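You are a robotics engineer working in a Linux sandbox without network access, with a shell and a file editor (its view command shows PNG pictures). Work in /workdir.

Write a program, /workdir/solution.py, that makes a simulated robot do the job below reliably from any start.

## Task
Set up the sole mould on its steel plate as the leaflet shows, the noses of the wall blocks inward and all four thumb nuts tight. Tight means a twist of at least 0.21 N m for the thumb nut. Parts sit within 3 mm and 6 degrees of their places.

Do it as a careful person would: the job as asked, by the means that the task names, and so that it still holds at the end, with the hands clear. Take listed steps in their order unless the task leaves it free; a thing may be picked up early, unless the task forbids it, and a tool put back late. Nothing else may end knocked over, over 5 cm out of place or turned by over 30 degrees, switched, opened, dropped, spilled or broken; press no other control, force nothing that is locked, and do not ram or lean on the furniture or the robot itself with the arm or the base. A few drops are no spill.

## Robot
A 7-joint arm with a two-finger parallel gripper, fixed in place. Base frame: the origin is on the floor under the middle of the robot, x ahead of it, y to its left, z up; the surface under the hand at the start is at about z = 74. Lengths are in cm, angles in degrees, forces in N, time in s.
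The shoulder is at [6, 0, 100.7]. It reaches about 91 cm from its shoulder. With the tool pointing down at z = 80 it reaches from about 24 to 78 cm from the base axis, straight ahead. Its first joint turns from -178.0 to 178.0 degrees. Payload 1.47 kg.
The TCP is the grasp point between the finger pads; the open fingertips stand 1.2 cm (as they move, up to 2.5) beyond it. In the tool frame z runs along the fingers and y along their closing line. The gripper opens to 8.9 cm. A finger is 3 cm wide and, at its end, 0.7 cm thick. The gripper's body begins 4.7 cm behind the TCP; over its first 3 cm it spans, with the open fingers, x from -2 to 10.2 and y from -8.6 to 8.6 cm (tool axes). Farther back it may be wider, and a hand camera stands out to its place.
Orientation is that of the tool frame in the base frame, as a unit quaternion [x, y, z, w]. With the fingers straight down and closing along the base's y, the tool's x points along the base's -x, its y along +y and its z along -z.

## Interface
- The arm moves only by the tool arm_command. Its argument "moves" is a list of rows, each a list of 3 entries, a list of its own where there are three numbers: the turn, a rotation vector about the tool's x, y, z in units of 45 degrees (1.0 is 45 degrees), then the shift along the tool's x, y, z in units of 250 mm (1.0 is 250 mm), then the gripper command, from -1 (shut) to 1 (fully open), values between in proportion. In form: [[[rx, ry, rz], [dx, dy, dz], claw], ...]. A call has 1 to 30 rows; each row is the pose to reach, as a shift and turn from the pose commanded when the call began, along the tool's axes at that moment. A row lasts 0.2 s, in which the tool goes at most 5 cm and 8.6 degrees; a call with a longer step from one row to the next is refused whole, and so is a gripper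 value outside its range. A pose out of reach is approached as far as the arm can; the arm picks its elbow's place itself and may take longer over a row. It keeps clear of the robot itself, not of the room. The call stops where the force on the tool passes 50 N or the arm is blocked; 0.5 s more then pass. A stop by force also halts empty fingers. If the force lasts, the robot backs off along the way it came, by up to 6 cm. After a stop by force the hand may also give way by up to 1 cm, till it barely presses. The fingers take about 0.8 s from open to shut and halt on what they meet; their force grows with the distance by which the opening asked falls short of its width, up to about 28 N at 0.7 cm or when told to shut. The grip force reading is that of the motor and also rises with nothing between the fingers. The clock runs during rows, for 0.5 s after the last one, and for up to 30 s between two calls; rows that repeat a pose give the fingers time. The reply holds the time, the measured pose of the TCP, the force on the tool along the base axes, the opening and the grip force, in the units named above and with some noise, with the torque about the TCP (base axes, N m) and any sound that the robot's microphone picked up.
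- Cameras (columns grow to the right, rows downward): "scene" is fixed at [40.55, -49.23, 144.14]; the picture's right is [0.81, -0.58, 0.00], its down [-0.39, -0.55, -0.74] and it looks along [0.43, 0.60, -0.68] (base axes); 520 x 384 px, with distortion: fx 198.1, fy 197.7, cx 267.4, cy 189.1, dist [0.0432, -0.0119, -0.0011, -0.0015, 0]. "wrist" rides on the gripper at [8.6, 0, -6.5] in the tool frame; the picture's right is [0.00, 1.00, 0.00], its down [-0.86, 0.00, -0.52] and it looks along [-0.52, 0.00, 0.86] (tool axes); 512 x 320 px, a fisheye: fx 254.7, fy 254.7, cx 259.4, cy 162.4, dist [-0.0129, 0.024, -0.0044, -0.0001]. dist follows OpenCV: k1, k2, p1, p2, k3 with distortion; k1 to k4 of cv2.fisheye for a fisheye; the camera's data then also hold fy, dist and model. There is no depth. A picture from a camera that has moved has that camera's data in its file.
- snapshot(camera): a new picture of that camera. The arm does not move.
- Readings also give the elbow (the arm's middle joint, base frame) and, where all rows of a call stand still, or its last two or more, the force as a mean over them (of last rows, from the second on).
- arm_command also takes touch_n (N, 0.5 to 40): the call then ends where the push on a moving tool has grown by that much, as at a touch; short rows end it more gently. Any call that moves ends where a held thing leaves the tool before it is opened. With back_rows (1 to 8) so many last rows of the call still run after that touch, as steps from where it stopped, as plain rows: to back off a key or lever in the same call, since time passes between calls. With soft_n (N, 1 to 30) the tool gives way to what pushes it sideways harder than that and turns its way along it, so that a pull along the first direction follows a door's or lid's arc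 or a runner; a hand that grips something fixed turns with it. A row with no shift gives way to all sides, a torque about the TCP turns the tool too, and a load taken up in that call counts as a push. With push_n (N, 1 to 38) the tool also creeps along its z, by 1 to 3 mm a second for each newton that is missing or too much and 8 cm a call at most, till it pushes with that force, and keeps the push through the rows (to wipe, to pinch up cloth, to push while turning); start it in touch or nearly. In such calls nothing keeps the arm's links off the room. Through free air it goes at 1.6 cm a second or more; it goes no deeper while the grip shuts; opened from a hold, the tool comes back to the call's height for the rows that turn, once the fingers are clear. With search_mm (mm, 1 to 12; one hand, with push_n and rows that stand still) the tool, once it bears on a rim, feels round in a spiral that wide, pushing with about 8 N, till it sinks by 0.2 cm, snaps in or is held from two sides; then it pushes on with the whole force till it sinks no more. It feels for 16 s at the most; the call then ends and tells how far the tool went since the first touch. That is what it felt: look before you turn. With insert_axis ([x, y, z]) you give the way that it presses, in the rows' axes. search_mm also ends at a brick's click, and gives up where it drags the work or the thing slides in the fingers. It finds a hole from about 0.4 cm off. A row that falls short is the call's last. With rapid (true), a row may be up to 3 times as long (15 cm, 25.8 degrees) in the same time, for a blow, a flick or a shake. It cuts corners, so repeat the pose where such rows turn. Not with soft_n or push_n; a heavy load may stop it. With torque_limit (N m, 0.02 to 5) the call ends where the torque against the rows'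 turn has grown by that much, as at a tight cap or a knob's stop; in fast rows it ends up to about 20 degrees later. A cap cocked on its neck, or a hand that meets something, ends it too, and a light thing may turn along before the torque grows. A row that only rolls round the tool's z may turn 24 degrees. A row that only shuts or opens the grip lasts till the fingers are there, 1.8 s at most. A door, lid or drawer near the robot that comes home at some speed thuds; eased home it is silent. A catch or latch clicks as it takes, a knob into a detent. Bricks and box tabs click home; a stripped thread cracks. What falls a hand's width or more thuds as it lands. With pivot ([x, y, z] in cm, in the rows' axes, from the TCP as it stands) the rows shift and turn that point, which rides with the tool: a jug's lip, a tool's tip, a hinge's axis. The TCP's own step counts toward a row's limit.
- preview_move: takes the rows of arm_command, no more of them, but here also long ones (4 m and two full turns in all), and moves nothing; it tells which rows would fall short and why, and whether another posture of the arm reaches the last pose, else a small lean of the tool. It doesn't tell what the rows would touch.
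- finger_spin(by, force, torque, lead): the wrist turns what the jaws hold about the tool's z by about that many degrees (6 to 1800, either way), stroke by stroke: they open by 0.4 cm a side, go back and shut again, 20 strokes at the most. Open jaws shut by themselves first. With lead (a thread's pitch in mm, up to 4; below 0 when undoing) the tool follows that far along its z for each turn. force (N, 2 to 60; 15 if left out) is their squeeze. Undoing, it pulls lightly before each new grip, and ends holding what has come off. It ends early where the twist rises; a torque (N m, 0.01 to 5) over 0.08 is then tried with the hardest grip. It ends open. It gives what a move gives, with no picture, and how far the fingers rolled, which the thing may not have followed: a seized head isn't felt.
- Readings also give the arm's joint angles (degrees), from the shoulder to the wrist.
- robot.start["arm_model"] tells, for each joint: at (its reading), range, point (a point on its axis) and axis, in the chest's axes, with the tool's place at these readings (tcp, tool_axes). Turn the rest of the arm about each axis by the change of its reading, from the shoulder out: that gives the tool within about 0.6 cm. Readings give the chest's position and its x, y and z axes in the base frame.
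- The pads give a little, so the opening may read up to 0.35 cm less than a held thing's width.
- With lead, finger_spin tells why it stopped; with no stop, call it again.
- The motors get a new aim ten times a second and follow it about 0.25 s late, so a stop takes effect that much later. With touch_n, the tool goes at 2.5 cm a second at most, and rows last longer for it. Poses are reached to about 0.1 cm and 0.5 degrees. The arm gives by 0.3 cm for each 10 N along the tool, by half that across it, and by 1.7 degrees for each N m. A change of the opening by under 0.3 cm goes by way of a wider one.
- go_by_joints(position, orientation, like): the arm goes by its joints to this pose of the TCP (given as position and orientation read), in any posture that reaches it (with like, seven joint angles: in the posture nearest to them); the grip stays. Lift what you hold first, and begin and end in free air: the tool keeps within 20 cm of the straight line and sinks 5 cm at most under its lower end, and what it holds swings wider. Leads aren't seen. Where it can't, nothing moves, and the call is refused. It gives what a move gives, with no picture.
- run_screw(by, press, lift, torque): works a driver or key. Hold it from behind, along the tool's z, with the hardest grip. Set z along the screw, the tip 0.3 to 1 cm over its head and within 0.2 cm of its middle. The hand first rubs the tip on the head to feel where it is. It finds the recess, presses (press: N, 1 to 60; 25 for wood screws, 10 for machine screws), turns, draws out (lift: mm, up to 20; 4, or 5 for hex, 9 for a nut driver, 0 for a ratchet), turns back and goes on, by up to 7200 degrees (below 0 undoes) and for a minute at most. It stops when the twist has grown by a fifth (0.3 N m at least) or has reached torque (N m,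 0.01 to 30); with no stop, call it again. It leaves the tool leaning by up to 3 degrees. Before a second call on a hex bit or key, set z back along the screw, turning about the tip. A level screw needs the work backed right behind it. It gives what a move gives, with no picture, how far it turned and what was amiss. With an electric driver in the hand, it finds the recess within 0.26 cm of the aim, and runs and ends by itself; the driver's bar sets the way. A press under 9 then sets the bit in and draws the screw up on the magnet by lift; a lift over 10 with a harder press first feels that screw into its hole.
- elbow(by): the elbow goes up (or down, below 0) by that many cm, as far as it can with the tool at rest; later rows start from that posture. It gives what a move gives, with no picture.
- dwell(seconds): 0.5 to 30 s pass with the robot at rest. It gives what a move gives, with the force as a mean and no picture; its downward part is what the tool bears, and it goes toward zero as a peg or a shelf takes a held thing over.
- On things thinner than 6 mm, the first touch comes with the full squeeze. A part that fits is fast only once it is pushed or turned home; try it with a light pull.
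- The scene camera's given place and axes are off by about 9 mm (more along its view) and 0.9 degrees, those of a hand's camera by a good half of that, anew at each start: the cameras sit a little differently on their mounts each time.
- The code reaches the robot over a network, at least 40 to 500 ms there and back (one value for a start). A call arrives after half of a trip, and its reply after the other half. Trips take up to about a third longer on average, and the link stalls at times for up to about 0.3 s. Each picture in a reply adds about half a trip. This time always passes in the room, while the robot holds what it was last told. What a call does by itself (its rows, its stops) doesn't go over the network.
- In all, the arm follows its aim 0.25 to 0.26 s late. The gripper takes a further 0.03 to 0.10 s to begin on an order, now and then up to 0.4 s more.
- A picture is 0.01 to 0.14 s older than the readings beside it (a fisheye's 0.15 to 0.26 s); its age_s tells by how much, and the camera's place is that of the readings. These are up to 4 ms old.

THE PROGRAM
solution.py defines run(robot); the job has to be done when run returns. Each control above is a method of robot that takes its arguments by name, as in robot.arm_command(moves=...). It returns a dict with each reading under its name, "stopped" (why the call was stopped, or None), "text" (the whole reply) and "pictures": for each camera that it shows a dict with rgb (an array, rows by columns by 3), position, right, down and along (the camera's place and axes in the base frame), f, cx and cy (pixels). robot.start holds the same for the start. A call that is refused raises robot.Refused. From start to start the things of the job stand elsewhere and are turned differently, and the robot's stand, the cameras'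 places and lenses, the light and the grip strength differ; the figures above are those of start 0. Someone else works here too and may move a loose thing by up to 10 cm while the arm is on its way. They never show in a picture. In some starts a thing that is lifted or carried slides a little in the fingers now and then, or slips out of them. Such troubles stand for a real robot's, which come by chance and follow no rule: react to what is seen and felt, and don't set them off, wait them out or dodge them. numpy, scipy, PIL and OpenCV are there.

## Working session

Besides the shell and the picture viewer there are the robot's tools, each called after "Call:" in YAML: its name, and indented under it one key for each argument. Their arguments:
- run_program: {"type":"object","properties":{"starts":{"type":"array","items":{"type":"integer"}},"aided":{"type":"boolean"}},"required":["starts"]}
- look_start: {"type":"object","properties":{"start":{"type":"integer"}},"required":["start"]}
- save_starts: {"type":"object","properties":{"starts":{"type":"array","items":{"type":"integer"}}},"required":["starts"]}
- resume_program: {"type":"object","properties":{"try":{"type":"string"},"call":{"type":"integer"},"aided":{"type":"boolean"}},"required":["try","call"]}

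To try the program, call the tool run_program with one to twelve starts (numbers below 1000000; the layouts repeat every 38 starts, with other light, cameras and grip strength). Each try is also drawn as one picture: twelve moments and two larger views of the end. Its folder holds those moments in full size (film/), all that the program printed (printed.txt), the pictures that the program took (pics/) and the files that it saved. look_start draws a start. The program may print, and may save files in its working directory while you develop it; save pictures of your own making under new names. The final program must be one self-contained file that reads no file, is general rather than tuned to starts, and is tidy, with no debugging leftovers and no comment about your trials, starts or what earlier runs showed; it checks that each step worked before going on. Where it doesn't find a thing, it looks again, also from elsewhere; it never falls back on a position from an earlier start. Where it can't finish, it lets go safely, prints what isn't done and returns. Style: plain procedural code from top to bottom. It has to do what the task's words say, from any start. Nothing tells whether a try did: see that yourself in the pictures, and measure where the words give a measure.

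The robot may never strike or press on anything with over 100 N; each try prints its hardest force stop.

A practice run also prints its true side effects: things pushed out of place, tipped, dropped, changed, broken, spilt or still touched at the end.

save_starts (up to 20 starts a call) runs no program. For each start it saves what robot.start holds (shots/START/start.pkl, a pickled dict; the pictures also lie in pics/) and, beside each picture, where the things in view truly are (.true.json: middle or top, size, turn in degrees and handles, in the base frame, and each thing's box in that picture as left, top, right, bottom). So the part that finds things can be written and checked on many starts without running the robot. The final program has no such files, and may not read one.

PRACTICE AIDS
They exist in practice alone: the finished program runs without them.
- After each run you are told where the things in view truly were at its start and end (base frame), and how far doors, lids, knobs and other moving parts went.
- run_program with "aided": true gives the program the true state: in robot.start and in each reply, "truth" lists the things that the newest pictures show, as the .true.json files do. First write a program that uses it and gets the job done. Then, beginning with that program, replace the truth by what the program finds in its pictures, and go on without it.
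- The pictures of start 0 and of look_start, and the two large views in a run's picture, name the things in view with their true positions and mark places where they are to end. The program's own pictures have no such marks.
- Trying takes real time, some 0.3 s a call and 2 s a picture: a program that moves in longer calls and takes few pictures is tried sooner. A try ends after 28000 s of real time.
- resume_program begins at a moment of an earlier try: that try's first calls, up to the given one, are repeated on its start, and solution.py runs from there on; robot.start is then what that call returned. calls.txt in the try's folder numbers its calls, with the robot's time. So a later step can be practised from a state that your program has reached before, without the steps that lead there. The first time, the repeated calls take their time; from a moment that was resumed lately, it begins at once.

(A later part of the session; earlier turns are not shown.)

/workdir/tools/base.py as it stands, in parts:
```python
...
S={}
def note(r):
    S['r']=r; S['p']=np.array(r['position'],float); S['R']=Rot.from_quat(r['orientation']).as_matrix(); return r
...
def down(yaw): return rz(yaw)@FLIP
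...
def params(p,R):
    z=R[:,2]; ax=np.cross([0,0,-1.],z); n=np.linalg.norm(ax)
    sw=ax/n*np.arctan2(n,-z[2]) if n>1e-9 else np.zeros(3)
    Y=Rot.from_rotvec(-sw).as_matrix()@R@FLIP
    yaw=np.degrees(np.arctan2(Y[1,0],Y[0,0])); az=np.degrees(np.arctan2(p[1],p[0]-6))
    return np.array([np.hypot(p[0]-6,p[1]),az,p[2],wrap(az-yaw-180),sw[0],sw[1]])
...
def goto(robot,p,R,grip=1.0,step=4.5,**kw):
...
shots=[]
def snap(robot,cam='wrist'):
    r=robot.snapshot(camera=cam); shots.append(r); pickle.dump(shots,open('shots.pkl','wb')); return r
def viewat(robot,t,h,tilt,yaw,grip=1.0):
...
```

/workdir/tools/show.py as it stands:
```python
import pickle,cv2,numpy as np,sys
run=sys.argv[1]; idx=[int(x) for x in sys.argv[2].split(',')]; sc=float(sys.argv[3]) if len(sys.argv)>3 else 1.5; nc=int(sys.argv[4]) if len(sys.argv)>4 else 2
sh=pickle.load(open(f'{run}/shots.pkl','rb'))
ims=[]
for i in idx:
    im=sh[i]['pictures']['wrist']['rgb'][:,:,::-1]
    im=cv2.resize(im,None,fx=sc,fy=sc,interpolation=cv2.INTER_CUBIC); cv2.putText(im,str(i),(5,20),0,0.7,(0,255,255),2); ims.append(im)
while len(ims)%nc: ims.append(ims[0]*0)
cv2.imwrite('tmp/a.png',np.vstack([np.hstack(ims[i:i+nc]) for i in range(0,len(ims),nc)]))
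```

View /workdir/tmp/a.png

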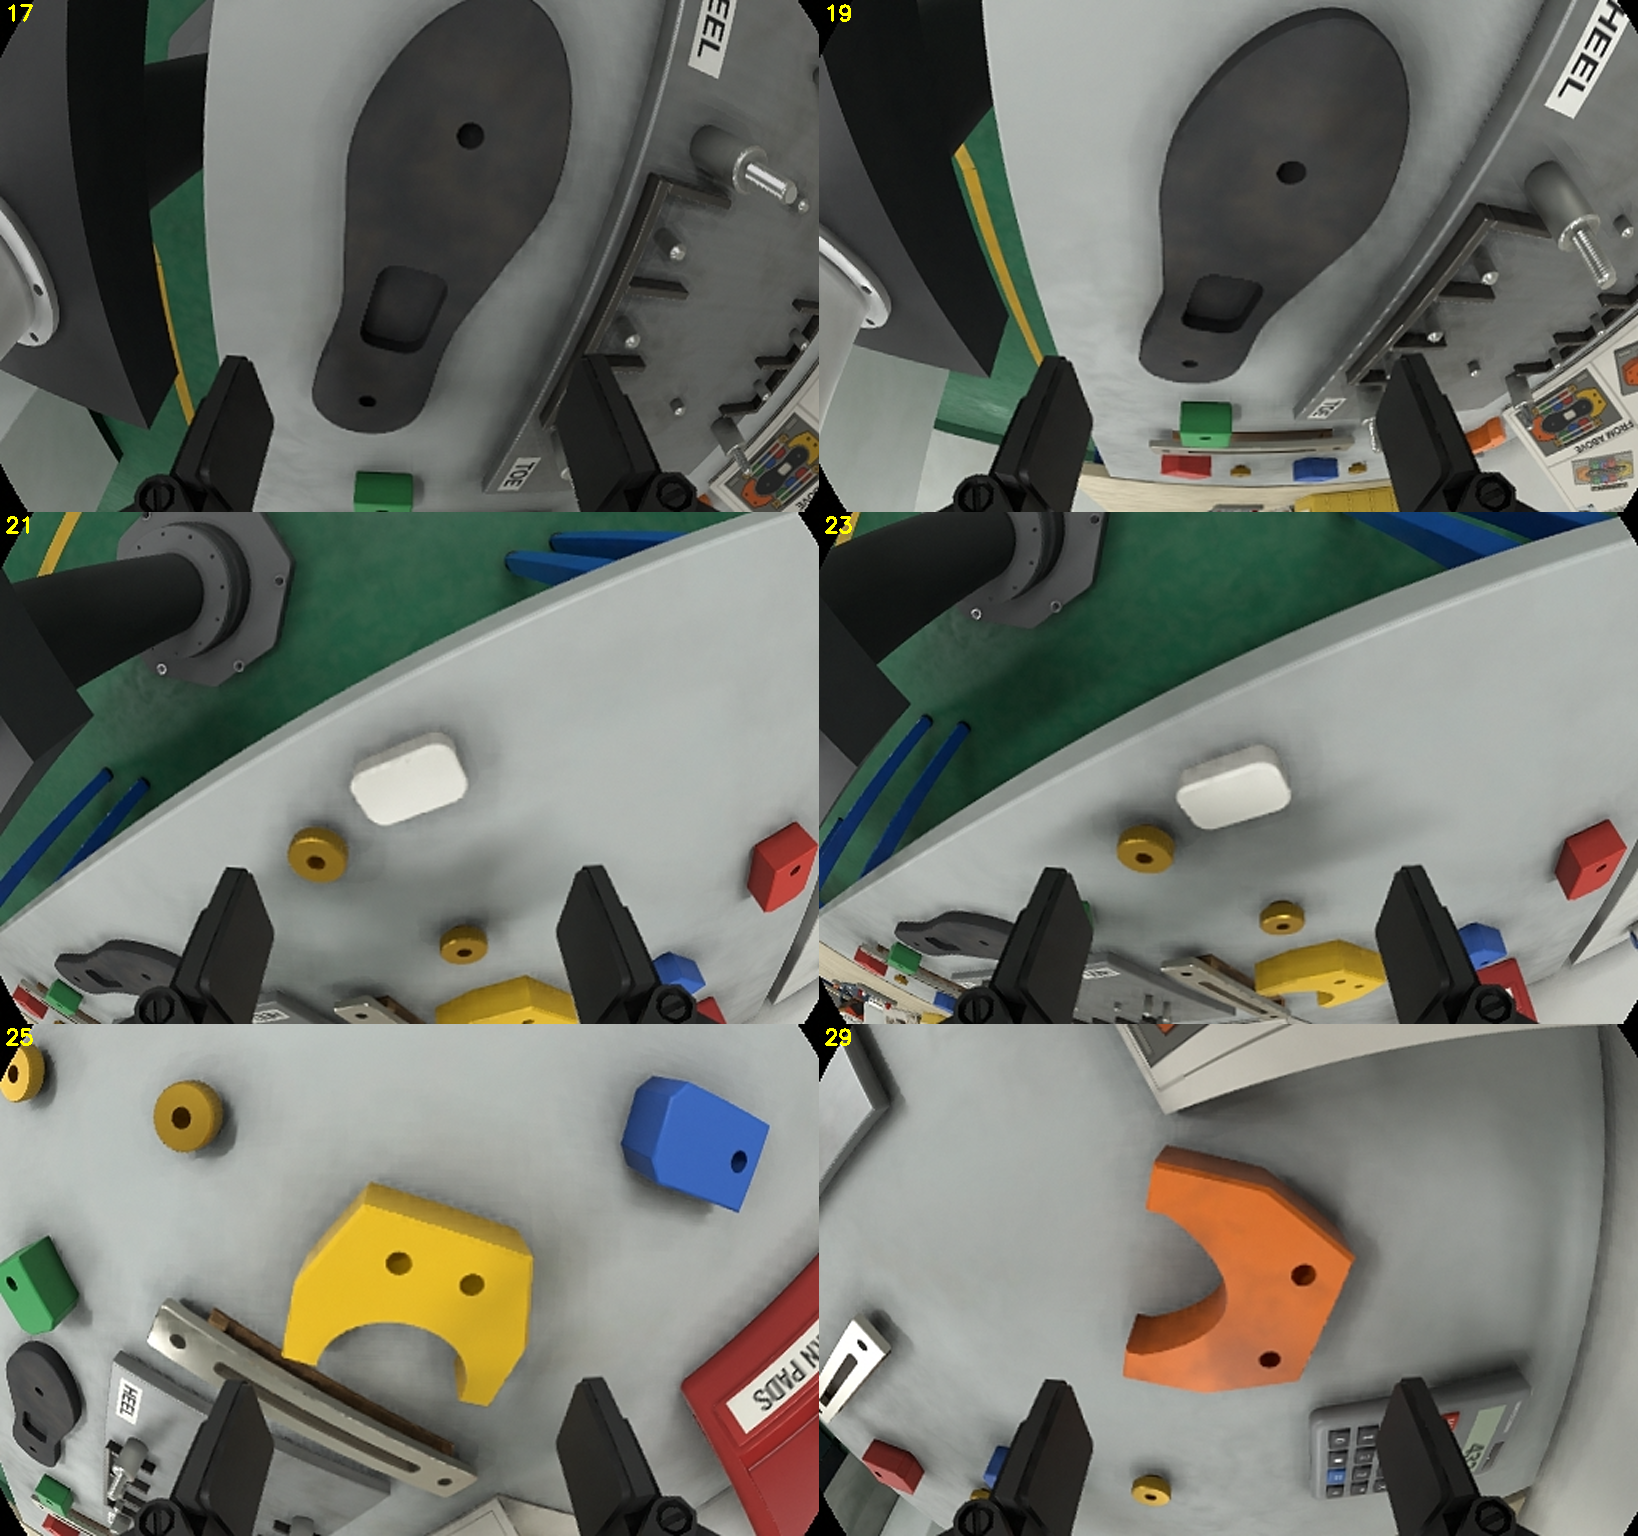

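```bash
cd /workdir; cat > tools/vis.py <<'E'
import numpy as np, cv2, pickle
from scipy.spatial.transform import Rotation as Rot
def campose(pic,cal=np.zeros(6)):
    C=np.array([pic['right'],pic['down'],pic['along']]).T
    u,_,vt=np.linalg.svd(C); C=u@vt
    return np.array(pic['position'])+C@cal[:3], C@Rot.from_rotvec(cal[3:]).as_matrix()
def proj(pic,P,cal=np.zeros(6)):
    c,C=campose(pic,cal); Q=(P-c)@C
    r=np.hypot(Q[...,0],Q[...,1])+1e-12; th=np.arctan2(r,Q[...,2]); k=pic['dist']; t2=th*th
    d=th*(1+t2*(k[0]+t2*(k[1]+t2*(k[2]+t2*k[3]))))/r
    return np.stack([pic['cx']+pic['f']*d*Q[...,0],pic['cy']+pic['fy']*d*Q[...,1]],-1)
def rays(pic,uv,cal=np.zeros(6)):
    c,C=campose(pic,cal); x=(uv[...,0]-pic['cx'])/pic['f']; y=(uv[...,1]-pic['cy'])/pic['fy']
    d=np.hypot(x,y)+1e-12; th=d.copy(); k=pic['dist']
    for _ in range(8):
        t2=th*th; th=d/(1+t2*(k[0]+t2*(k[1]+t2*(k[2]+t2*k[3]))))
    return c,np.stack([np.sin(th)*x/d,np.sin(th)*y/d,np.cos(th)],-1)@C.T
def onplane(pic,uv,z,cal=np.zeros(6)):
    c,d=rays(pic,uv,cal); return c+d*((z-c[2])/d[...,2])[...,None]
def ortho(pic,cx,cy,yaw,z,hx,hy,res,cal=np.zeros(6)):
    X,Y=np.meshgrid(np.arange(-hx,hx+1e-9,res),np.arange(hy,-hy-1e-9,-res)); a=np.radians(yaw)
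    P=np.stack([cx+X*np.cos(a)-Y*np.sin(a),cy+X*np.sin(a)+Y*np.cos(a),X*0+z],-1)
    uv=proj(pic,P,cal).astype(np.float32)
    return cv2.remap(pic['rgb'],uv[...,0],uv[...,1],cv2.INTER_CUBIC),uv
def load(run): return [s['pictures']['wrist'] for s in pickle.load(open(f'{run}/shots.pkl','rb'))]
E
cat > tmp/ba.py <<'E'
import sys; sys.path.insert(0,'tools')
from vis import *
from scipy.optimize import least_squares
pics=load('runs/005_start3')
print(pics[0]['position'],pics[0]['right'],pics[0]['age_s'])
sift=cv2.SIFT_create(contrastThreshold=0.02)
K=[]
for p in pics:
    g=cv2.resize(cv2.cvtColor(p['rgb'],cv2.COLOR_RGB2GRAY),None,fx=2,fy=2,interpolation=cv2.INTER_CUBIC)
    k,d=sift.detectAndCompute(g,None); K.append(((np.array([x.pt for x in k])-0.25+0.5)/2-0.5,d))
M=[]
def gap(i,j,a,b,cal):
    c1,d1=rays(pics[i],a,cal);c2,d2=rays(pics[j],b,cal)
    t=c2-c1;t/=np.linalg.norm(t)
    n1=np.cross(t,d1);n2=np.cross(t,d2)
    return (n1*d2).sum(1)/np.sqrt((n1**2).sum(1)+(n2**2).sum(1))*255
for i in range(len(pics)):
    for j in range(i):
        m=cv2.BFMatcher().knnMatch(K[i][1],K[j][1],k=2); m=[a for a,b in m if a.distance<0.65*b.distance]
        if len(m)<8: continue
        a=K[i][0][[x.queryIdx for x in m]];b=K[j][0][[x.trainIdx for x in m]]
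        ok=(np.linalg.norm(a-b,axis=1)>6)&(abs(gap(i,j,a,b,np.zeros(6)))<12)
        if ok.sum()>5: M.append((i,j,a[ok],b[ok]))
f=lambda cal:np.concatenate([gap(*m,cal) for m in M])
x=np.zeros(6)
for s in [3,1,.4]:
    x=least_squares(f,x,loss='cauchy',f_scale=s,x_scale=[1,1,1,.03,.03,.03]).x
    print(x.round(4),np.median(abs(f(x))),len(f(x)))
np.save('tmp/cal3.npy',x)
for m in M:
    if len(m[2])>40: g=gap(*m,x);print(m[0],m[1],len(g),np.median(g).round(2),np.median(abs(g)).round(2),end=' | ')
ims=[ortho(pics[i],50.6,5.9,-86,75.2,19,12,0.04,x)[0] for i in [1,3,5,7]]
cv2.imwrite('tmp/a.png',np.vstack([np.hstack(ims[:2]),np.hstack(ims[2:])])[:,:,::-1])
E
python3 tmp/ba.py
```

```text
[40.3  14.31 97.33] [0.6454 0.7639 0.001 ] 0.242
[ 0.0606 -0.3726 -0.0622 -0.0035  0.0013  0.0071] 0.20031779633876257 7005
[ 0.0635 -0.3914 -0.0597 -0.0039  0.0011  0.0074] 0.20195860352203485 7005
[ 0.0634 -0.3908 -0.0601 -0.0039  0.001   0.0073] 0.20203721954946088 7005
1 0 95 0.03 0.12 | 2 1 114 -0.01 0.14 | 5 0 79 -0.01 0.15 | 5 1 102 -0.08 0.15 | 5 4 151 0.11 0.13 | 6 0 68 0.07 0.1 | 6 1 61 0.0 0.13 | 6 5 120 -0.01 0.13 | 8 1 43 -0.14 0.28 | 8 7 63 0.03 0.29 | 9 5 50 0.34 0.41 | 10 1 41 0.14 0.22 | 10 5 84 -0.14 0.22 | 10 6 85 -0.13 0.14 | 10 8 41 0.2 0.31 | 11 0 65 -0.11 0.17 | 11 1 216 -0.0 0.13 | 11 5 94 -0.01 0.18 | 12 1 80 0.07 0.18 | 12 5 53 0.11 0.27 | 12 11 149 0.07 0.14 | 13 1 133 0.1 0.14 | 13 5 48 -0.06 0.14 | 13 10 55 0.12 0.28 | 13 11 60 -0.03 0.17 | 13 12 52 0.26 1.41 | 14 0 103 0.07 0.16 | 14 1 52 0.13 0.19 | 14 5 49 0.11 0.21 | 14 6 47 0.04 0.13 | 14 11 49 -0.17 0.28 | 15 0 56 0.02 0.19 | 15 1 49 0.17 0.24 | 15 5 41 0.26 0.29 | 15 11 41 -0.02 0.46 | 15 14 202 0.09 0.17 | 16 0 80 -0.1 0.15 | 16 1 74 0.07 0.13 | 16 6 50 0.01 0.1 | 16 10 52 0.0 0.11 | 16 11 54 -0.21 0.37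 | 16 14 119 0.13 0.16 | 16 15 73 0.05 0.26 | 17 6 50 -0.11 0.16 | 17 14 91 0.19 0.25 | 17 16 122 -0.1 0.19 | 19 0 54 -0.07 0.13 | 19 1 44 0.08 0.11 | 19 6 59 -0.02 0.11 | 19 13 49 -0.05 0.13 | 19 14 85 -0.08 0.19 | 19 15 75 0.09 0.19 | 19 16 128 0.05 0.12 | 19 17 87 0.12 0.25 | 21 20 64 0.02 0.45 | 23 21 50 0.02 0.21 | 25 24 100 0.05 0.14 | 26 12 48 -0.25 0.28 | 27 24 56 0.12 0.19 | 27 25 64 -0.09 0.13 | 29 28 42 -0.04 0.34 | 
```

View /workdir/tmp/a.png

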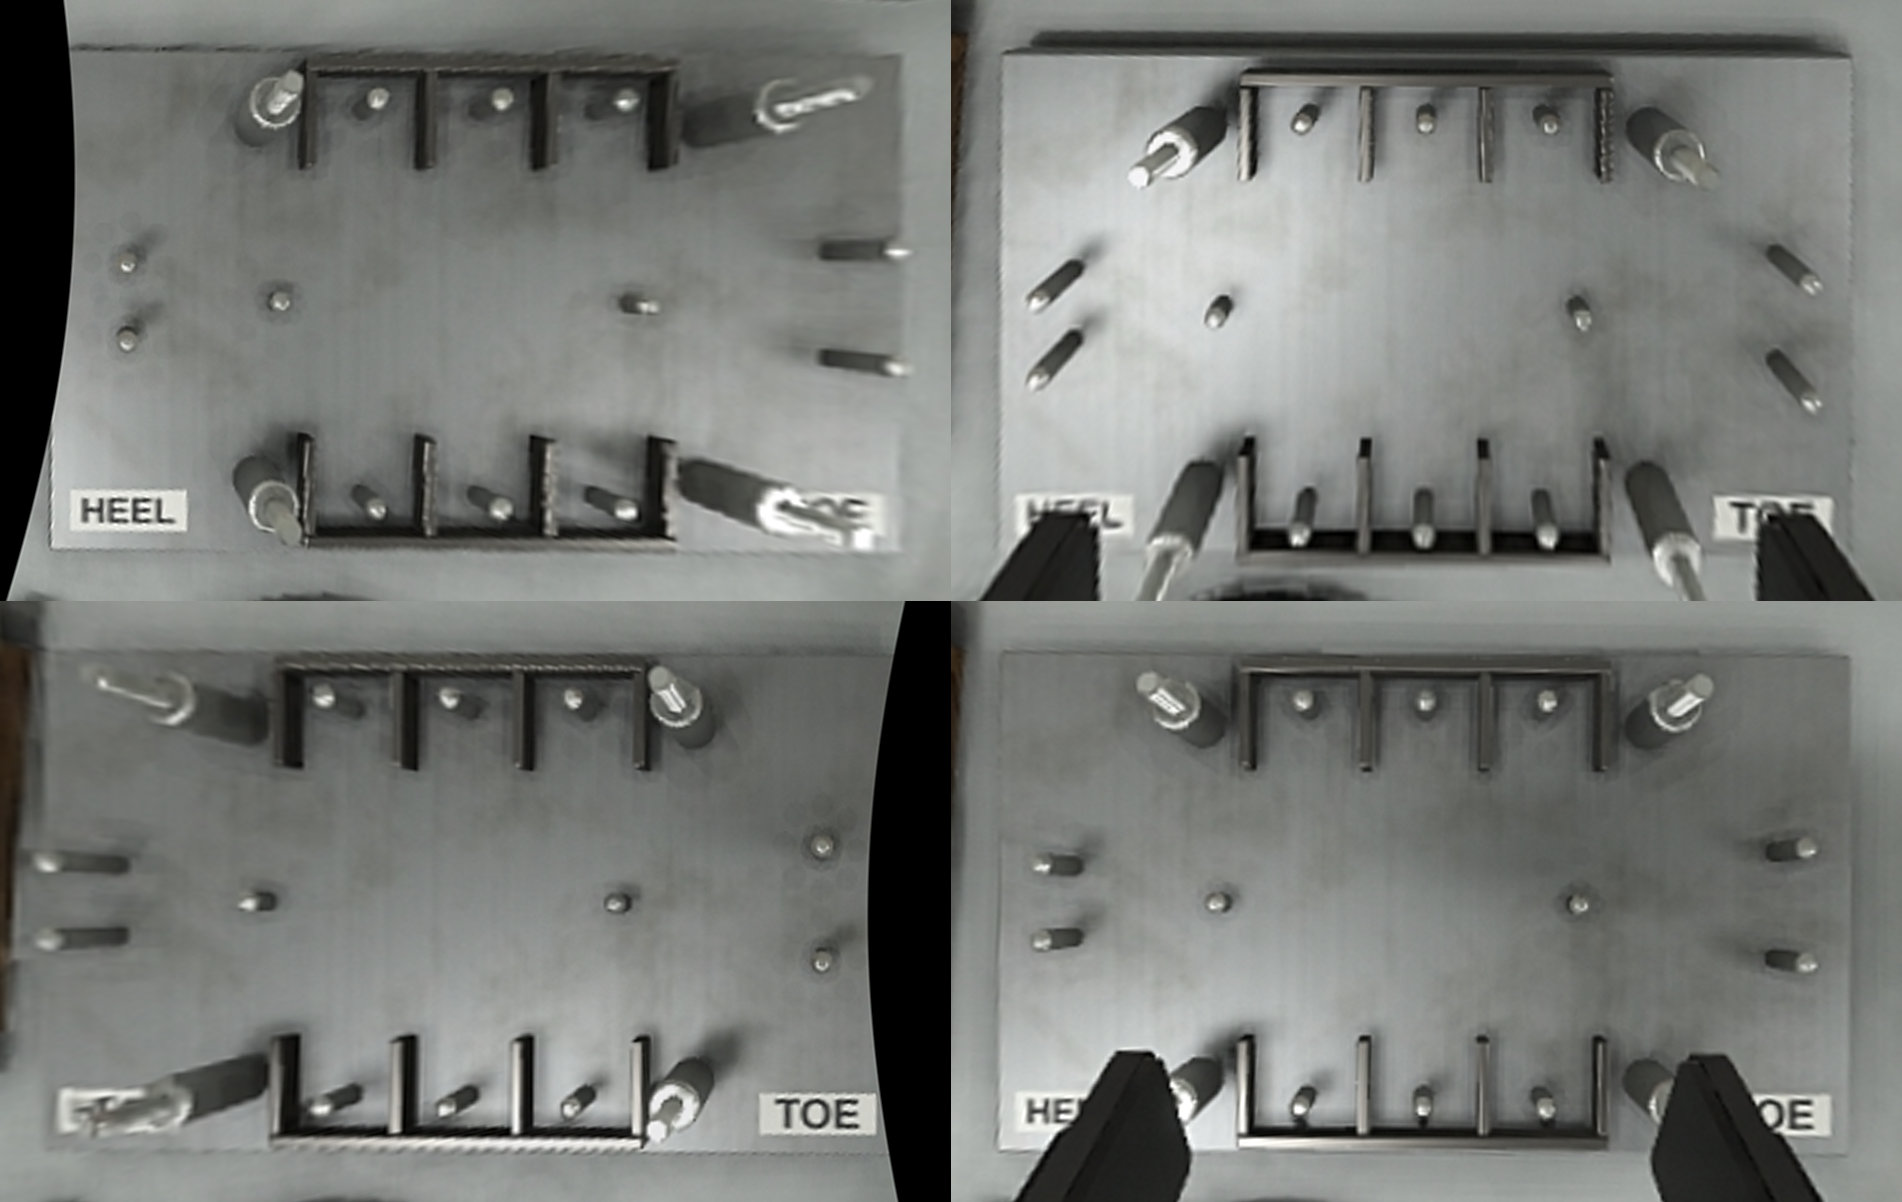

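```bash
cd /workdir; cat >> tools/base.py <<'E'
def posture(p,R):
    r,az,z,j7,sx,sy=params(p,R)
    u=np.array([np.cos(np.radians(az)),np.sin(np.radians(az)),0]); t=np.arctan2(R[:,2]@u,-R[2,2])
    wr=r-24.7*np.sin(t)-7.6*np.cos(t); wz=z-100.7+24.7*np.cos(t)-7.6*np.sin(t); d=min(np.hypot(wr,wz),64.8)
    a=np.arccos((29.77**2+d*d-35.11**2)/(2*29.77*d)); b=np.arccos((d*d-29.77**2-35.11**2)/(2*29.77*35.11))
    j2=np.degrees(np.arctan2(wr,wz)-a)-10.16; j4=np.degrees(b)+22.91
    return [az,j2,0,j4,0,180-np.degrees(t)-j2-j4,j7]
def swing(robot,p,R):
    p=np.array(p,float)
    return note(robot.go_by_joints(position=list(p),orientation=list(Rot.from_matrix(R).as_quat()),like=[float(x) for x in posture(p,R)]))
def rep(tag,p=None):
    r=S['r']; print(tag,r['t'],r['position'],'' if p is None else (S['p']-p).round(2),r['stopped'],np.round(r['joint angles']).astype(int),r['wrist_force'],r['finger_gap'],r['grasp_force'])
E
cat tools/base.py > solution.py; cat >> solution.py <<'E'
def run(robot):
    note(robot.start)
    T=robot.start['truth']
    r=swing(robot,[45,-28,95],down(-120)); print(r['text']); rep('swing',[45,-28,95])
    note(robot.dwell(seconds=0.5)); rep('dw')
    for p,y in [([50,6,90],-90),([50,6,90],-176),([50,6,90],94),([40,50,90],-90),([45,-28,90],-120)]:
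        goto(robot,p,down(y)); rep('goto',p)
        note(robot.dwell(seconds=0.5)); rep('dw',p)
    for t in T[1:]:
        c=t['centre']
        if t['name'][:4] not in ('red ','blue','gree','slot') and c[1]>-30: continue
        az=np.degrees(np.arctan2(c[1],c[0]-6))
        print(t['name'])
        swing(robot,[c[0],c[1],95],down(az-90))
        viewat(robot,c,17.5,31,az-90)
        viewat(robot,c,18,10,az-180)
        viewat(robot,c,17.5,31,az-270)
        goto(robot,S['p']+[0,0,10],S['R'])
    swing(robot,[40,49,90],down(-125))
    for g in [1,0.7,0.4,0.2,0,-0.3,-0.6,-1]:
        goto(robot,[40,49,78],down(-125),g)
        note(robot.arm_command(moves=[[[0,0,0],[0,0,0],g]]*3)); rep('g%.1f'%g); snap(robot)
        r=note(robot.arm_command(moves=[[[0,0,0],[0,0,k*0.2/25],g] for k in range(1,21)],touch_n=3)); rep('touch')
    print(r['text'])
    goto(robot,[40,49,90],down(-125),1)
E
```

```text
(no output)
```

Call:
run_program:
  starts: [3]
  aided: true

```text
start 3: the program crashed; ended at 107 s after 59 calls; force stops 0; side effects: none; picture: runs/006_start3/film.png
truly, at the start (base frame, cm): mould plate middle [50.6, 5.9, 77.1], turned -86.0 degrees; sole bed middle [33.1, 5.9, 74.6], turned 84.0 degrees; arch pad middle [27.4, 40.4, 74.7], turned -94.0 degrees; heel pad middle [50.7, 37.0, 75.4], turned -69.0 degrees; toe pad middle [73.0, -24.4, 75.4], turned -35.0 degrees; red wall block middle [35.3, -32.2, 75.4], turned 61.0 degrees; blue wall block middle [52.8, -34.5, 75.4], turned -110.0 degrees; green wall block middle [34.9, -13.9, 75.4], turned 8.0 degrees; slotted cover middle [40.8, -21.6, 75.4], turned 11.0 degrees; red wall block middle [45.8, 59.4, 75.4], turned 88.0 degrees; blue wall block middle [54.7, 49.8,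 75.4], turned -60.0 degrees; green wall block middle [33.3, 23.7, 75.4], turned 50.0 degrees; slotted cover middle [51.8, 27.8, 75.4], turned 0.0 degrees; thumb nut middle [28.8, 34.8, 74.7], turned 93.0 degrees; thumb nut middle [38.8, 37.7, 74.7], turned 119.0 degrees; thumb nut middle [61.7, -38.4, 74.7], turned 72.0 degrees
truly, at the end (base frame, cm): mould plate middle [50.6, 5.9, 77.1], turned -86.0 degrees; sole bed middle [33.1, 5.9, 74.6], turned 84.0 degrees; arch pad middle [27.4, 40.4, 74.7], turned -94.0 degrees; heel pad middle [50.7, 37.0, 75.4], turned -69.0 degrees; toe pad middle [73.0, -24.4, 75.4], turned -35.0 degrees; red wall block middle [35.3, -32.2, 75.4], turned 61.0 degrees; blue wall block middle [52.8, -34.5, 75.4], turned -110.0 degrees; green wall block middle [34.9, -13.9, 75.4], turned 8.0 degrees; slotted cover middle [40.8, -21.6, 75.4], turned 11.0 degrees; red wall block middle [45.8, 59.4, 75.4], turned 88.0 degrees; blue wall block middle [54.7, 49.8, 75.4], turned -60.0 degrees; green wall block middle [33.3, 23.7, 75.4], turned 50.0 degrees; slotted cover middle [51.8, 27.8, 75.4], turned 0.0 degrees; thumb nut middle [28.8, 34.8, 74.7], turned 93.0 degrees; thumb nut middle [61.7, -38.4, 74.7], turned 72.0 degrees; thumb nut middle [43.3, -38.4, 74.7], turned 77.0 degrees
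 8.9 0.1
dw 16.9 [50.07, 6.0, 89.92] [ 0.07  0.   -0.08] None [  0   0   8 129   0  51  94] [-0.1, -1.0, 0.3] 8.9 0.1
goto 23.2 [39.96, 49.9, 89.66] [-0.04 -0.1  -0.34] None [ 25  36  40  88 -24  65 -20] [0.8, 0.0, -0.2] 8.9 0.0
dw 24.5 [39.88, 49.91, 89.63] [-0.12 -0.09 -0.37] None [ 25  36  40  88 -24  65 -20] [-0.3, 0.0, -0.4] 8.9 0.1
goto 30.7 [44.87, -27.68, 89.92] [-0.13  0.32 -0.08] None [-49   6  14 122  -2  52 -94] [-0.4, -0.1, -0.6] 8.9 0.0
dw 32.0 [44.89, -27.68, 89.92] [-0.11  0.32 -0.08] None [-49   6  14 122  -2  52 -94] [0.0, 0.0, -0.6] 8.9 0.0
red wall block
0 [ 35.6 -31.9  83.9] [ 0.1  -0.34 -0.03] None [-53   6   6 134  -1  41 -89]
1 [ 33.6 -30.3  84. ] [-0.1   0.29  0.03] None [-54  -8   7 159   4   8  -3]
2 [ 35.  -32.5  83.9] [-0.02  0.03  0.18] None [-58   5  10 134  -1  41  90]
blue wall block
3 [ 53.  -34.2  83.9] [-0.36  0.11  0.03] None [-37  28   1 100   0  51 -90]
4 [ 50.7 -33.   84. ] [ 0.39 -0.09  0.01] None [-21  17 -15 127  12  16  -8]
5 [ 52.6 -34.8  83.9] [-0.    0.03  0.06] None [-10  33 -32  98  21  54  76]
green wall block
6 [ 35.1 -13.5  83.9] [ 0.34 -0.18  0.02] None [-23 -15  -2 156  -1  39 -89]
7 [ 32.6 -12.8  84. ] [-0.35  0.1   0.01] None [-32 -37  14 180  22  17 -14]
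8 [ 34.7 -14.3  83.9] [-0.06  0.03 -0.03] None [-65 -21  41 157  21  41  74]
slotted cover
9 [ 41.  -21.2  83.9] [-0.37 -0.01 -0.08] None [-31   0   0 140   0  40 -89]
10 [ 38.6 -20.2  84. ] [0.26 0.01 0.02] None [-37 -12   7 162   5   9  -4]
11 [ 40.6 -22.   83.9] [-0.01  0.05  0.  ] None [-48   0  16 140   0  40  89]
red wall block
Traceback (most recent call last):
  File "solution.py", line 78, in run
    swing(robot,[c[0],c[1],95],down(az-90))
    ~~~~~^^^^^^^^^^^^^^^^^^^^^^^^^^^^^^^^^^
  File "solution.py", line 62, in swing
    return note(robot.go_by_joints(position=list(p),orientation=list(Rot.from_matrix(R).as_quat()),like=[float(x) for x in posture(p,R)]))
                ~~~~~~~~~~~~~~~~~~^^^^^^^^^^^^^^^^^^^^^^^^^^^^^^^^^^^^^^^^^^^^^^^^^^^^^^^^^^^^^^^^^^^^^^^^^^^^^^^^^^^^^^^^^^^^^^^^^^^^^^^
Refused: it found no way there; nothing moved
```

```bash
cd /workdir; head -50 runs/006_start3/printed.txt
```

```text
t: 2.7
position: [45.0, -28.06, 95.01]
orientation: [0.866, 0.501, -0.001, -0.001]
wrist_force: [-0.7, -0.4, 0.2]
torque: [-0.04, -0.03, 0.01]
finger_gap: 8.9
grasp_force: 0.3
joint angles: [-23.9, 3.2, -12.0, 116.1, 0.8, 60.9, -96.4]
elbow: [11.74, -3.51, 129.83]
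chest position: [-0.02, 0.0, 100.71]
chest axes: [[1.0, -0.0001, 0.0], [0.0001, 1.0, 0.0], [0.0, 0.0, 1.0]]
swing 2.7 [45.0, -28.06, 95.01] [ 0.   -0.06  0.01] None [-24   3 -12 116   1  61 -96] [-0.7, -0.4, 0.2] 8.9 0.3
dw 4.0 [45.0, -27.98, 95.04]  None [-24   3 -12 116   1  61 -96] [0.1, 0.5, -0.1] 8.9 0.1
goto 6.7 [50.06, 6.16, 89.9] [ 0.06  0.16 -0.1 ] None [ -1   0   9 128   0  51 -82] [0.1, -0.3, -0.8] 8.9 0.1
dw 8.0 [50.05, 6.17, 89.9] [ 0.05  0.17 -0.1 ] None [ -1   0   9 128   0  51 -82] [0.0, 0.0, 0.2] 8.9 0.0
goto 11.0 [50.04, 5.74, 90.12] [ 0.04 -0.26  0.12] None [ -1   0   8 129   0  52   3] [0.8, 0.6, 0.1] 8.9 0.1
dw 12.3 [50.04, 5.74, 90.11] [ 0.04 -0.26  0.11] None [ -1   0   8 129   0  52   3] [0.4, 0.8, 0.1] 8.9 0.1
goto 15.5 [50.08, 6.0, 89.93] [ 0.08  0.   -0.07] None [  0   0   8 129   0  51  94] [-0.2, -0.5, -0.6] 8.9 0.1
dw 16.9 [50.07, 6.0, 89.92] [ 0.07  0.   -0.08] None [  0   0   8 129   0  51  94] [-0.1, -1.0, 0.3] 8.9 0.1
goto 23.2 [39.96, 49.9, 89.66] [-0.04 -0.1  -0.34] None [ 25  36  40  88 -24  65 -20] [0.8, 0.0, -0.2] 8.9 0.0
dw 24.5 [39.88, 49.91, 89.63] [-0.12 -0.09 -0.37] None [ 25  36  40  88 -24  65 -20] [-0.3, 0.0, -0.4] 8.9 0.1
goto 30.7 [44.87, -27.68, 89.92] [-0.13  0.32 -0.08] None [-49   6  14 122  -2  52 -94] [-0.4, -0.1, -0.6] 8.9 0.0
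dw 32.0 [44.89, -27.68, 89.92] [-0.11  0.32 -0.08] None [-49   6  14 122  -2  52 -94] [0.0, 0.0, -0.6] 8.9 0.0
red wall block
0 [ 35.6 -31.9  83.9] [ 0.1  -0.34 -0.03] None [-53   6   6 134  -1  41 -89]
1 [ 33.6 -30.3  84. ] [-0.1   0.29  0.03] None [-54  -8   7 159   4   8  -3]
2 [ 35.  -32.5  83.9] [-0.02  0.03  0.18] None [-58   5  10 134  -1  41  90]
blue wall block
3 [ 53.  -34.2  83.9] [-0.36  0.11  0.03] None [-37  28   1 100   0  51 -90]
4 [ 50.7 -33.   84. ] [ 0.39 -0.09  0.01] None [-21  17 -15 127  12  16  -8]
5 [ 52.6 -34.8  83.9] [-0.    0.03  0.06] None [-10  33 -32  98  21  54  76]
green wall block
6 [ 35.1 -13.5  83.9] [ 0.34 -0.18  0.02] None [-23 -15  -2 156  -1  39 -89]
7 [ 32.6 -12.8  84. ] [-0.35  0.1   0.01] None [-32 -37  14 180  22  17 -14]
8 [ 34.7 -14.3  83.9] [-0.06  0.03 -0.03] None [-65 -21  41 157  21  41  74]
slotted cover
9 [ 41.  -21.2  83.9] [-0.37 -0.01 -0.08] None [-31   0   0 140   0  40 -89]
10 [ 38.6 -20.2  84. ] [0.26 0.01 0.02] None [-37 -12   7 162   5   9  -4]
11 [ 40.6 -22.   83.9] [-0.01  0.05  0.  ] None [-48   0  16 140   0  40  89]
red wall block
Traceback (most recent call last):
  File "solution.py", line 78, in run
    swing(robot,[c[0],c[1],95],down(az-90))
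    ~~~~~^^^^^^^^^^^^^^^^^^^^^^^^^^^^^^^^^^
  File "solution.py", line 62, in swing
    return note(robot.go_by_joints(position=list(p),orientation=list(Rot.from_matrix(R).as_quat()),like=[float(x) for x in posture(p,R)]))
```

```bash
cd /workdir; cat tools/base.py > solution.py; cat >> solution.py <<'E'
def run(robot):
    note(robot.start)
    swing(robot,[40,20,95],down(-90))
    goto(robot,[40,49,90],down(-125))
    swing(robot,[40,49,90],down(-125)); rep('sw')
    for g in [1,0.7,0.4,0.2,0,-0.3,-0.6,-1]:
        goto(robot,[40,49,78],down(-125),g)
        note(robot.arm_command(moves=[[[0,0,0],[0,0,0],g]]*3)); rep('g%.1f'%g); snap(robot)
        r=note(robot.arm_command(moves=[[[0,0,0],[0,0,k*0.2/25],g] for k in range(1,21)],touch_n=3)); rep('touch')
    print(r['text'])
    goto(robot,[40,49,85],down(-125),1)
    # small-step response
    for d in [[.1,0,0],[.1,0,0],[-.1,0,0],[-.1,0,0],[0,.1,0],[0,.1,0],[0,-.1,0],[0,-.1,0],[0,0,.1],[0,0,-.1],[0,0,0],[0,0,0]]:
        p=S['p']; R=S['R']; note(robot.arm_command(moves=[[[0,0,0],list(np.array(d)/25),1]])); print(d,(R.T@(S['p']-p)).round(2),Rot.from_matrix(R.T@S['R']).as_rotvec(degrees=True).round(2))
    for d in [[.5,0,0],[-.5,0,0],[0,.5,0],[0,-.5,0],[0,0,.5],[0,0,.5],[0,0,-.5],[0,0,-.5]]:
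        p=S['p']; R=S['R']; note(robot.arm_command(moves=[[list(np.array(d)/45),[0,0,0],1]])); print('rot',d,(R.T@(S['p']-p)).round(2),Rot.from_matrix(R.T@S['R']).as_rotvec(degrees=True).round(2))
E
```

```text
(no output)
```

Call:
run_program:
  starts: [3]

```text
start 3: the program ran to its end; ended at 80 s after 56 calls; force stops 0; side effects: none; picture: runs/007_start3/film.png
truly, at the start (base frame, cm): mould plate middle [50.6, 5.9, 77.1], turned -86.0 degrees; sole bed middle [33.1, 5.9, 74.6], turned 84.0 degrees; arch pad middle [27.4, 40.4, 74.7], turned -94.0 degrees; heel pad middle [50.7, 37.0, 75.4], turned -69.0 degrees; toe pad middle [73.0, -24.4, 75.4], turned -35.0 degrees; red wall block middle [35.3, -32.2, 75.4], turned 61.0 degrees; blue wall block middle [52.8, -34.5, 75.4], turned -110.0 degrees; green wall block middle [34.9, -13.9, 75.4], turned 8.0 degrees; slotted cover middle [40.8, -21.6, 75.4], turned 11.0 degrees; red wall block middle [45.8, 59.4, 75.4], turned 88.0 degrees; blue wall block middle [54.7, 49.8, 75.4], turned -60.0 degrees; green wall block middle [33.3, 23.7, 75.4], turned 50.0 degrees; slotted cover middle [51.8, 27.8, 75.4], turned 0.0 degrees; thumb nut middle [28.8, 34.8, 74.7], turned 93.0 degrees; thumb nut middle [38.8, 37.7, 74.7], turned 119.0 degrees; thumb nut middle [61.7, -38.4, 74.7], turned 72.0 degrees
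truly, at the end (base frame, cm): mould plate middle [50.6, 5.9, 77.1], turned -86.0 degrees; sole bed middle [33.1, 5.9, 74.6], turned 84.0 degrees; arch pad middle [27.4, 40.4, 74.7], turned -94.0 degrees; heel pad middle [50.7, 37.0, 75.4], turned -69.0 degrees; toe pad middle [73.0, -24.4, 75.4], turned -35.0 degrees; red wall block middle [35.3, -32.2, 75.4], turned 61.0 degrees; blue wall block middle [52.8, -34.5, 75.4], turned -110.0 degrees; green wall block middle [34.9, -13.9, 75.4], turned 8.0 degrees; slotted cover middle [40.8, -21.6, 75.4], turned 11.0 degrees; red wall block middle [45.8, 59.4, 75.4], turned 88.0 degrees; blue wall block middle [54.7, 49.8, 75.4], turned -60.0 degrees; green wall block middle [33.3, 23.7, 75.4], turned 50.0 degrees; slotted cover middle [51.8, 27.8, 75.4], turned 0.0 degrees; thumb nut middle [28.8, 34.8, 74.7], turned 93.0 degrees; thumb nut middle [38.8, 37.7, 74.7], turned 119.0 degrees; thumb nut middle [61.7, -38.4, 74.7], turned 72.0 degrees
, 0.2, -0.8] 4.45 0.2
g-0.3 42.8 [39.92, 49.0, 77.96]  None [53 37  3 97 -2 46  2] [-0.9, 0.7, -0.6] 3.16 0.0
touch 45.9 [39.98, 49.03, 76.49]  stopped in row 9: the force on the tool changed by as much as was asked; the commanded pose now lies on the row's line, as far along as the tool got [53 39  3 97 -2 44  2] [0.4, -0.1, 0.6] 3.16 0.1
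g-0.6 48.5 [40.0, 49.06, 77.97]  None [53 38  3 96 -2 46  2] [0.8, -0.4, -0.1] 1.79 0.1
touch 51.5 [39.91, 49.06, 76.53]  stopped in row 9: the force on the tool changed by as much as was asked; the commanded pose now lies on the row's line, as far along as the tool got [53 39  3 96 -3 44  2] [0.7, -0.1, 0.7] 1.79 0.0
g-1.0 54.5 [40.06, 49.02, 77.96]  None [53 38  3 96 -2 46  2] [0.9, 0.6, 0.4] 0.0 21.2
touch 57.7 [40.05, 48.9, 76.43]  stopped in row 10: the force on the tool changed by as much as was asked; the commanded pose now lies on the row's line, as far along as the tool got [53 39  3 97 -3 44  2] [0.6, -0.7, 0.6] 0.0 21.2
t: 57.7
position: [40.05, 48.9, 76.43]
orientation: [0.887, 0.462, 0.0, 0.0]
wrist_force: [0.6, -0.7, 0.6]
torque: [-0.02, 0.01, -0.01]
finger_gap: 0.0
grasp_force: 21.2
joint angles: [52.7, 39.0, 3.0, 96.7, -2.7, 44.4, 1.8]
elbow: [19.16, 17.89, 120.12]
joints allow a turn about the tool's z of: [200.0, -200.0]
chest position: [-0.02, 0.0, 100.71]
chest axes: [[1.0, 0.0, 0.0], [0.0, 1.0, 0.0], [0.0, 0.0, 1.0]]
stopped in row 10: the force on the tool changed by as much as was asked; the commanded pose now lies on the row's line, as far along as the tool got
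[0.1, 0, 0] [ 0.03 -0.07  0.19] [-0.05 -0.15 -0.  ]
[0.1, 0, 0] [0.23 0.02 0.06] [0. 0. 0.]
[-0.1, 0, 0] [-0.1 -0.1  0. ] [0. 0. 0.]
[-0.1, 0, 0] [-0.09  0.1  -0.1 ] [ 0.   -0.    0.15]
[0, 0.1, 0] [0.03 0.06 0.15] [-0.    0.   -0.15]
[0, 0.1, 0] [ 0.02  0.01 -0.12] [0. 0. 0.]
[0, -0.1, 0] [-0.07 -0.1   0.09] [0. 0. 0.]
[0, -0.1, 0] [ 0.01  0.01 -0.01] [0. 0. 0.]
[0, 0, 0.1] [0. 0. 0.] [0. 0. 0.]
[0, 0, -0.1] [-0.09 -0.08 -0.08] [0. 0. 0.]
[0, 0, 0] [ 0.02  0.02 -0.04] [0. 0. 0.]
[0, 0, 0] [0. 0. 0.] [0. 0. 0.]
rot [0.5, 0, 0] [-0.03  0.03  0.02] [ 0.35  0.31 -0.  ]
rot [-0.5, 0, 0] [ 0.05 -0.03  0.02] [-0.35 -0.31  0.  ]
rot [0, 0.5, 0] [-0.02  0.02  0.09] [0.04 0.67 0.16]
rot [0, -0.5, 0] [ 0.04 -0.   -0.1 ] [ 0.01 -0.51 -0.1 ]
rot [0, 0, 0.5] [-0.03 -0.01  0.04] [-0.05 -0.15  0.51]
rot [0, 0, 0.5] [0.09 0.09 0.01] [ 0.   -0.    0.51]
rot [0, 0, -0.5] [0. 0. 0.] [-0.    0.   -0.51]
rot [0, 0, -0.5] [-0.09 -0.11  0.06] [ 0.1   0.05 -0.57]
```

```bash
cd /workdir; cat runs/007_start3/printed.txt | head -24; python3 tools/show.py runs/006_start3 0,3,7,9,10,11 1.5
```

```text
sw 6.1 [39.99, 48.98, 90.06]  None [54 28  1 90 -1 62  1] [0.2, -0.4, -0.7] 8.9 0.1
g1.0 8.9 [40.12, 48.74, 78.03]  None [54 37  2 97 -1 46  1] [0.0, 0.6, -0.6] 8.9 0.1
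touch 13.4 [40.07, 49.1, 75.24]  stopped in row 16: the force on the tool changed by as much as was asked; the commanded pose now lies on the row's line, as far along as the tool got [54 40  2 96 -2 43  1] [-0.2, 0.9, 0.5] 8.9 0.1
g0.7 16.4 [40.04, 48.86, 77.87]  None [54 37  2 97 -2 46  1] [-1.0, 0.3, -0.7] 7.61 0.0
touch 20.4 [39.93, 48.9, 75.7]  stopped in row 14: the force on the tool changed by as much as was asked; the commanded pose now lies on the row's line, as far along as the tool got [54 40  2 97 -2 43  1] [0.7, 0.1, 0.1] 7.61 0.2
g0.4 23.4 [40.05, 48.89, 77.96]  None [53 37  2 97 -2 46  1] [-0.1, -0.3, 0.0] 6.21 0.0
touch 26.9 [40.03, 49.1, 76.08]  stopped in row 11: the force on the tool changed by as much as was asked; the commanded pose now lies on the row's line, as far along as the tool got [53 40  2 96 -2 44  2] [-0.2, 0.5, 1.5] 6.21 0.2
g0.2 29.9 [39.91, 49.07, 77.92]  None [53 38  2 96 -2 46  2] [0.0, 0.4, 0.5] 5.34 0.0
touch 33.5 [40.04, 48.9, 76.23]  stopped in row 11: the force on the tool changed by as much as was asked; the commanded pose now lies on the row's line, as far along as the tool got [53 39  2 97 -2 44  2] [-0.1, -1.1, -0.1] 5.34 0.4
g0.0 36.6 [39.85, 48.96, 77.86]  None [53 38  3 96 -2 46  1] [-0.3, 0.5, -0.1] 4.45 0.1
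touch 39.8 [40.01, 49.02, 76.39]  stopped in row 10: the force on the tool changed by as much as was asked; the commanded pose now lies on the row's line, as far along as the tool got [53 39  3 96 -2 45  1] [-0.8, 0.2, -0.8] 4.45 0.2
g-0.3 42.8 [39.92, 49.0, 77.96]  None [53 37  3 97 -2 46  2] [-0.9, 0.7, -0.6] 3.16 0.0
touch 45.9 [39.98, 49.03, 76.49]  stopped in row 9: the force on the tool changed by as much as was asked; the commanded pose now lies on the row's line, as far along as the tool got [53 39  3 97 -2 44  2] [0.4, -0.1, 0.6] 3.16 0.1
g-0.6 48.5 [40.0, 49.06, 77.97]  None [53 38  3 96 -2 46  2] [0.8, -0.4, -0.1] 1.79 0.1
touch 51.5 [39.91, 49.06, 76.53]  stopped in row 9: the force on the tool changed by as much as was asked; the commanded pose now lies on the row's line, as far along as the tool got [53 39  3 96 -3 44  2] [0.7, -0.1, 0.7] 1.79 0.0
g-1.0 54.5 [40.06, 49.02, 77.96]  None [53 38  3 96 -2 46  2] [0.9, 0.6, 0.4] 0.0 21.2
touch 57.7 [40.05, 48.9, 76.43]  stopped in row 10: the force on the tool changed by as much as was asked; the commanded pose now lies on the row's line, as far along as the tool got [53 39  3 97 -3 44  2] [0.6, -0.7, 0.6] 0.0 21.2
t: 57.7
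position: [40.05, 48.9, 76.43]
orientation: [0.887, 0.462, 0.0, 0.0]
wrist_force: [0.6, -0.7, 0.6]
torque: [-0.02, 0.01, -0.01]
finger_gap: 0.0
grasp_force: 21.2
```

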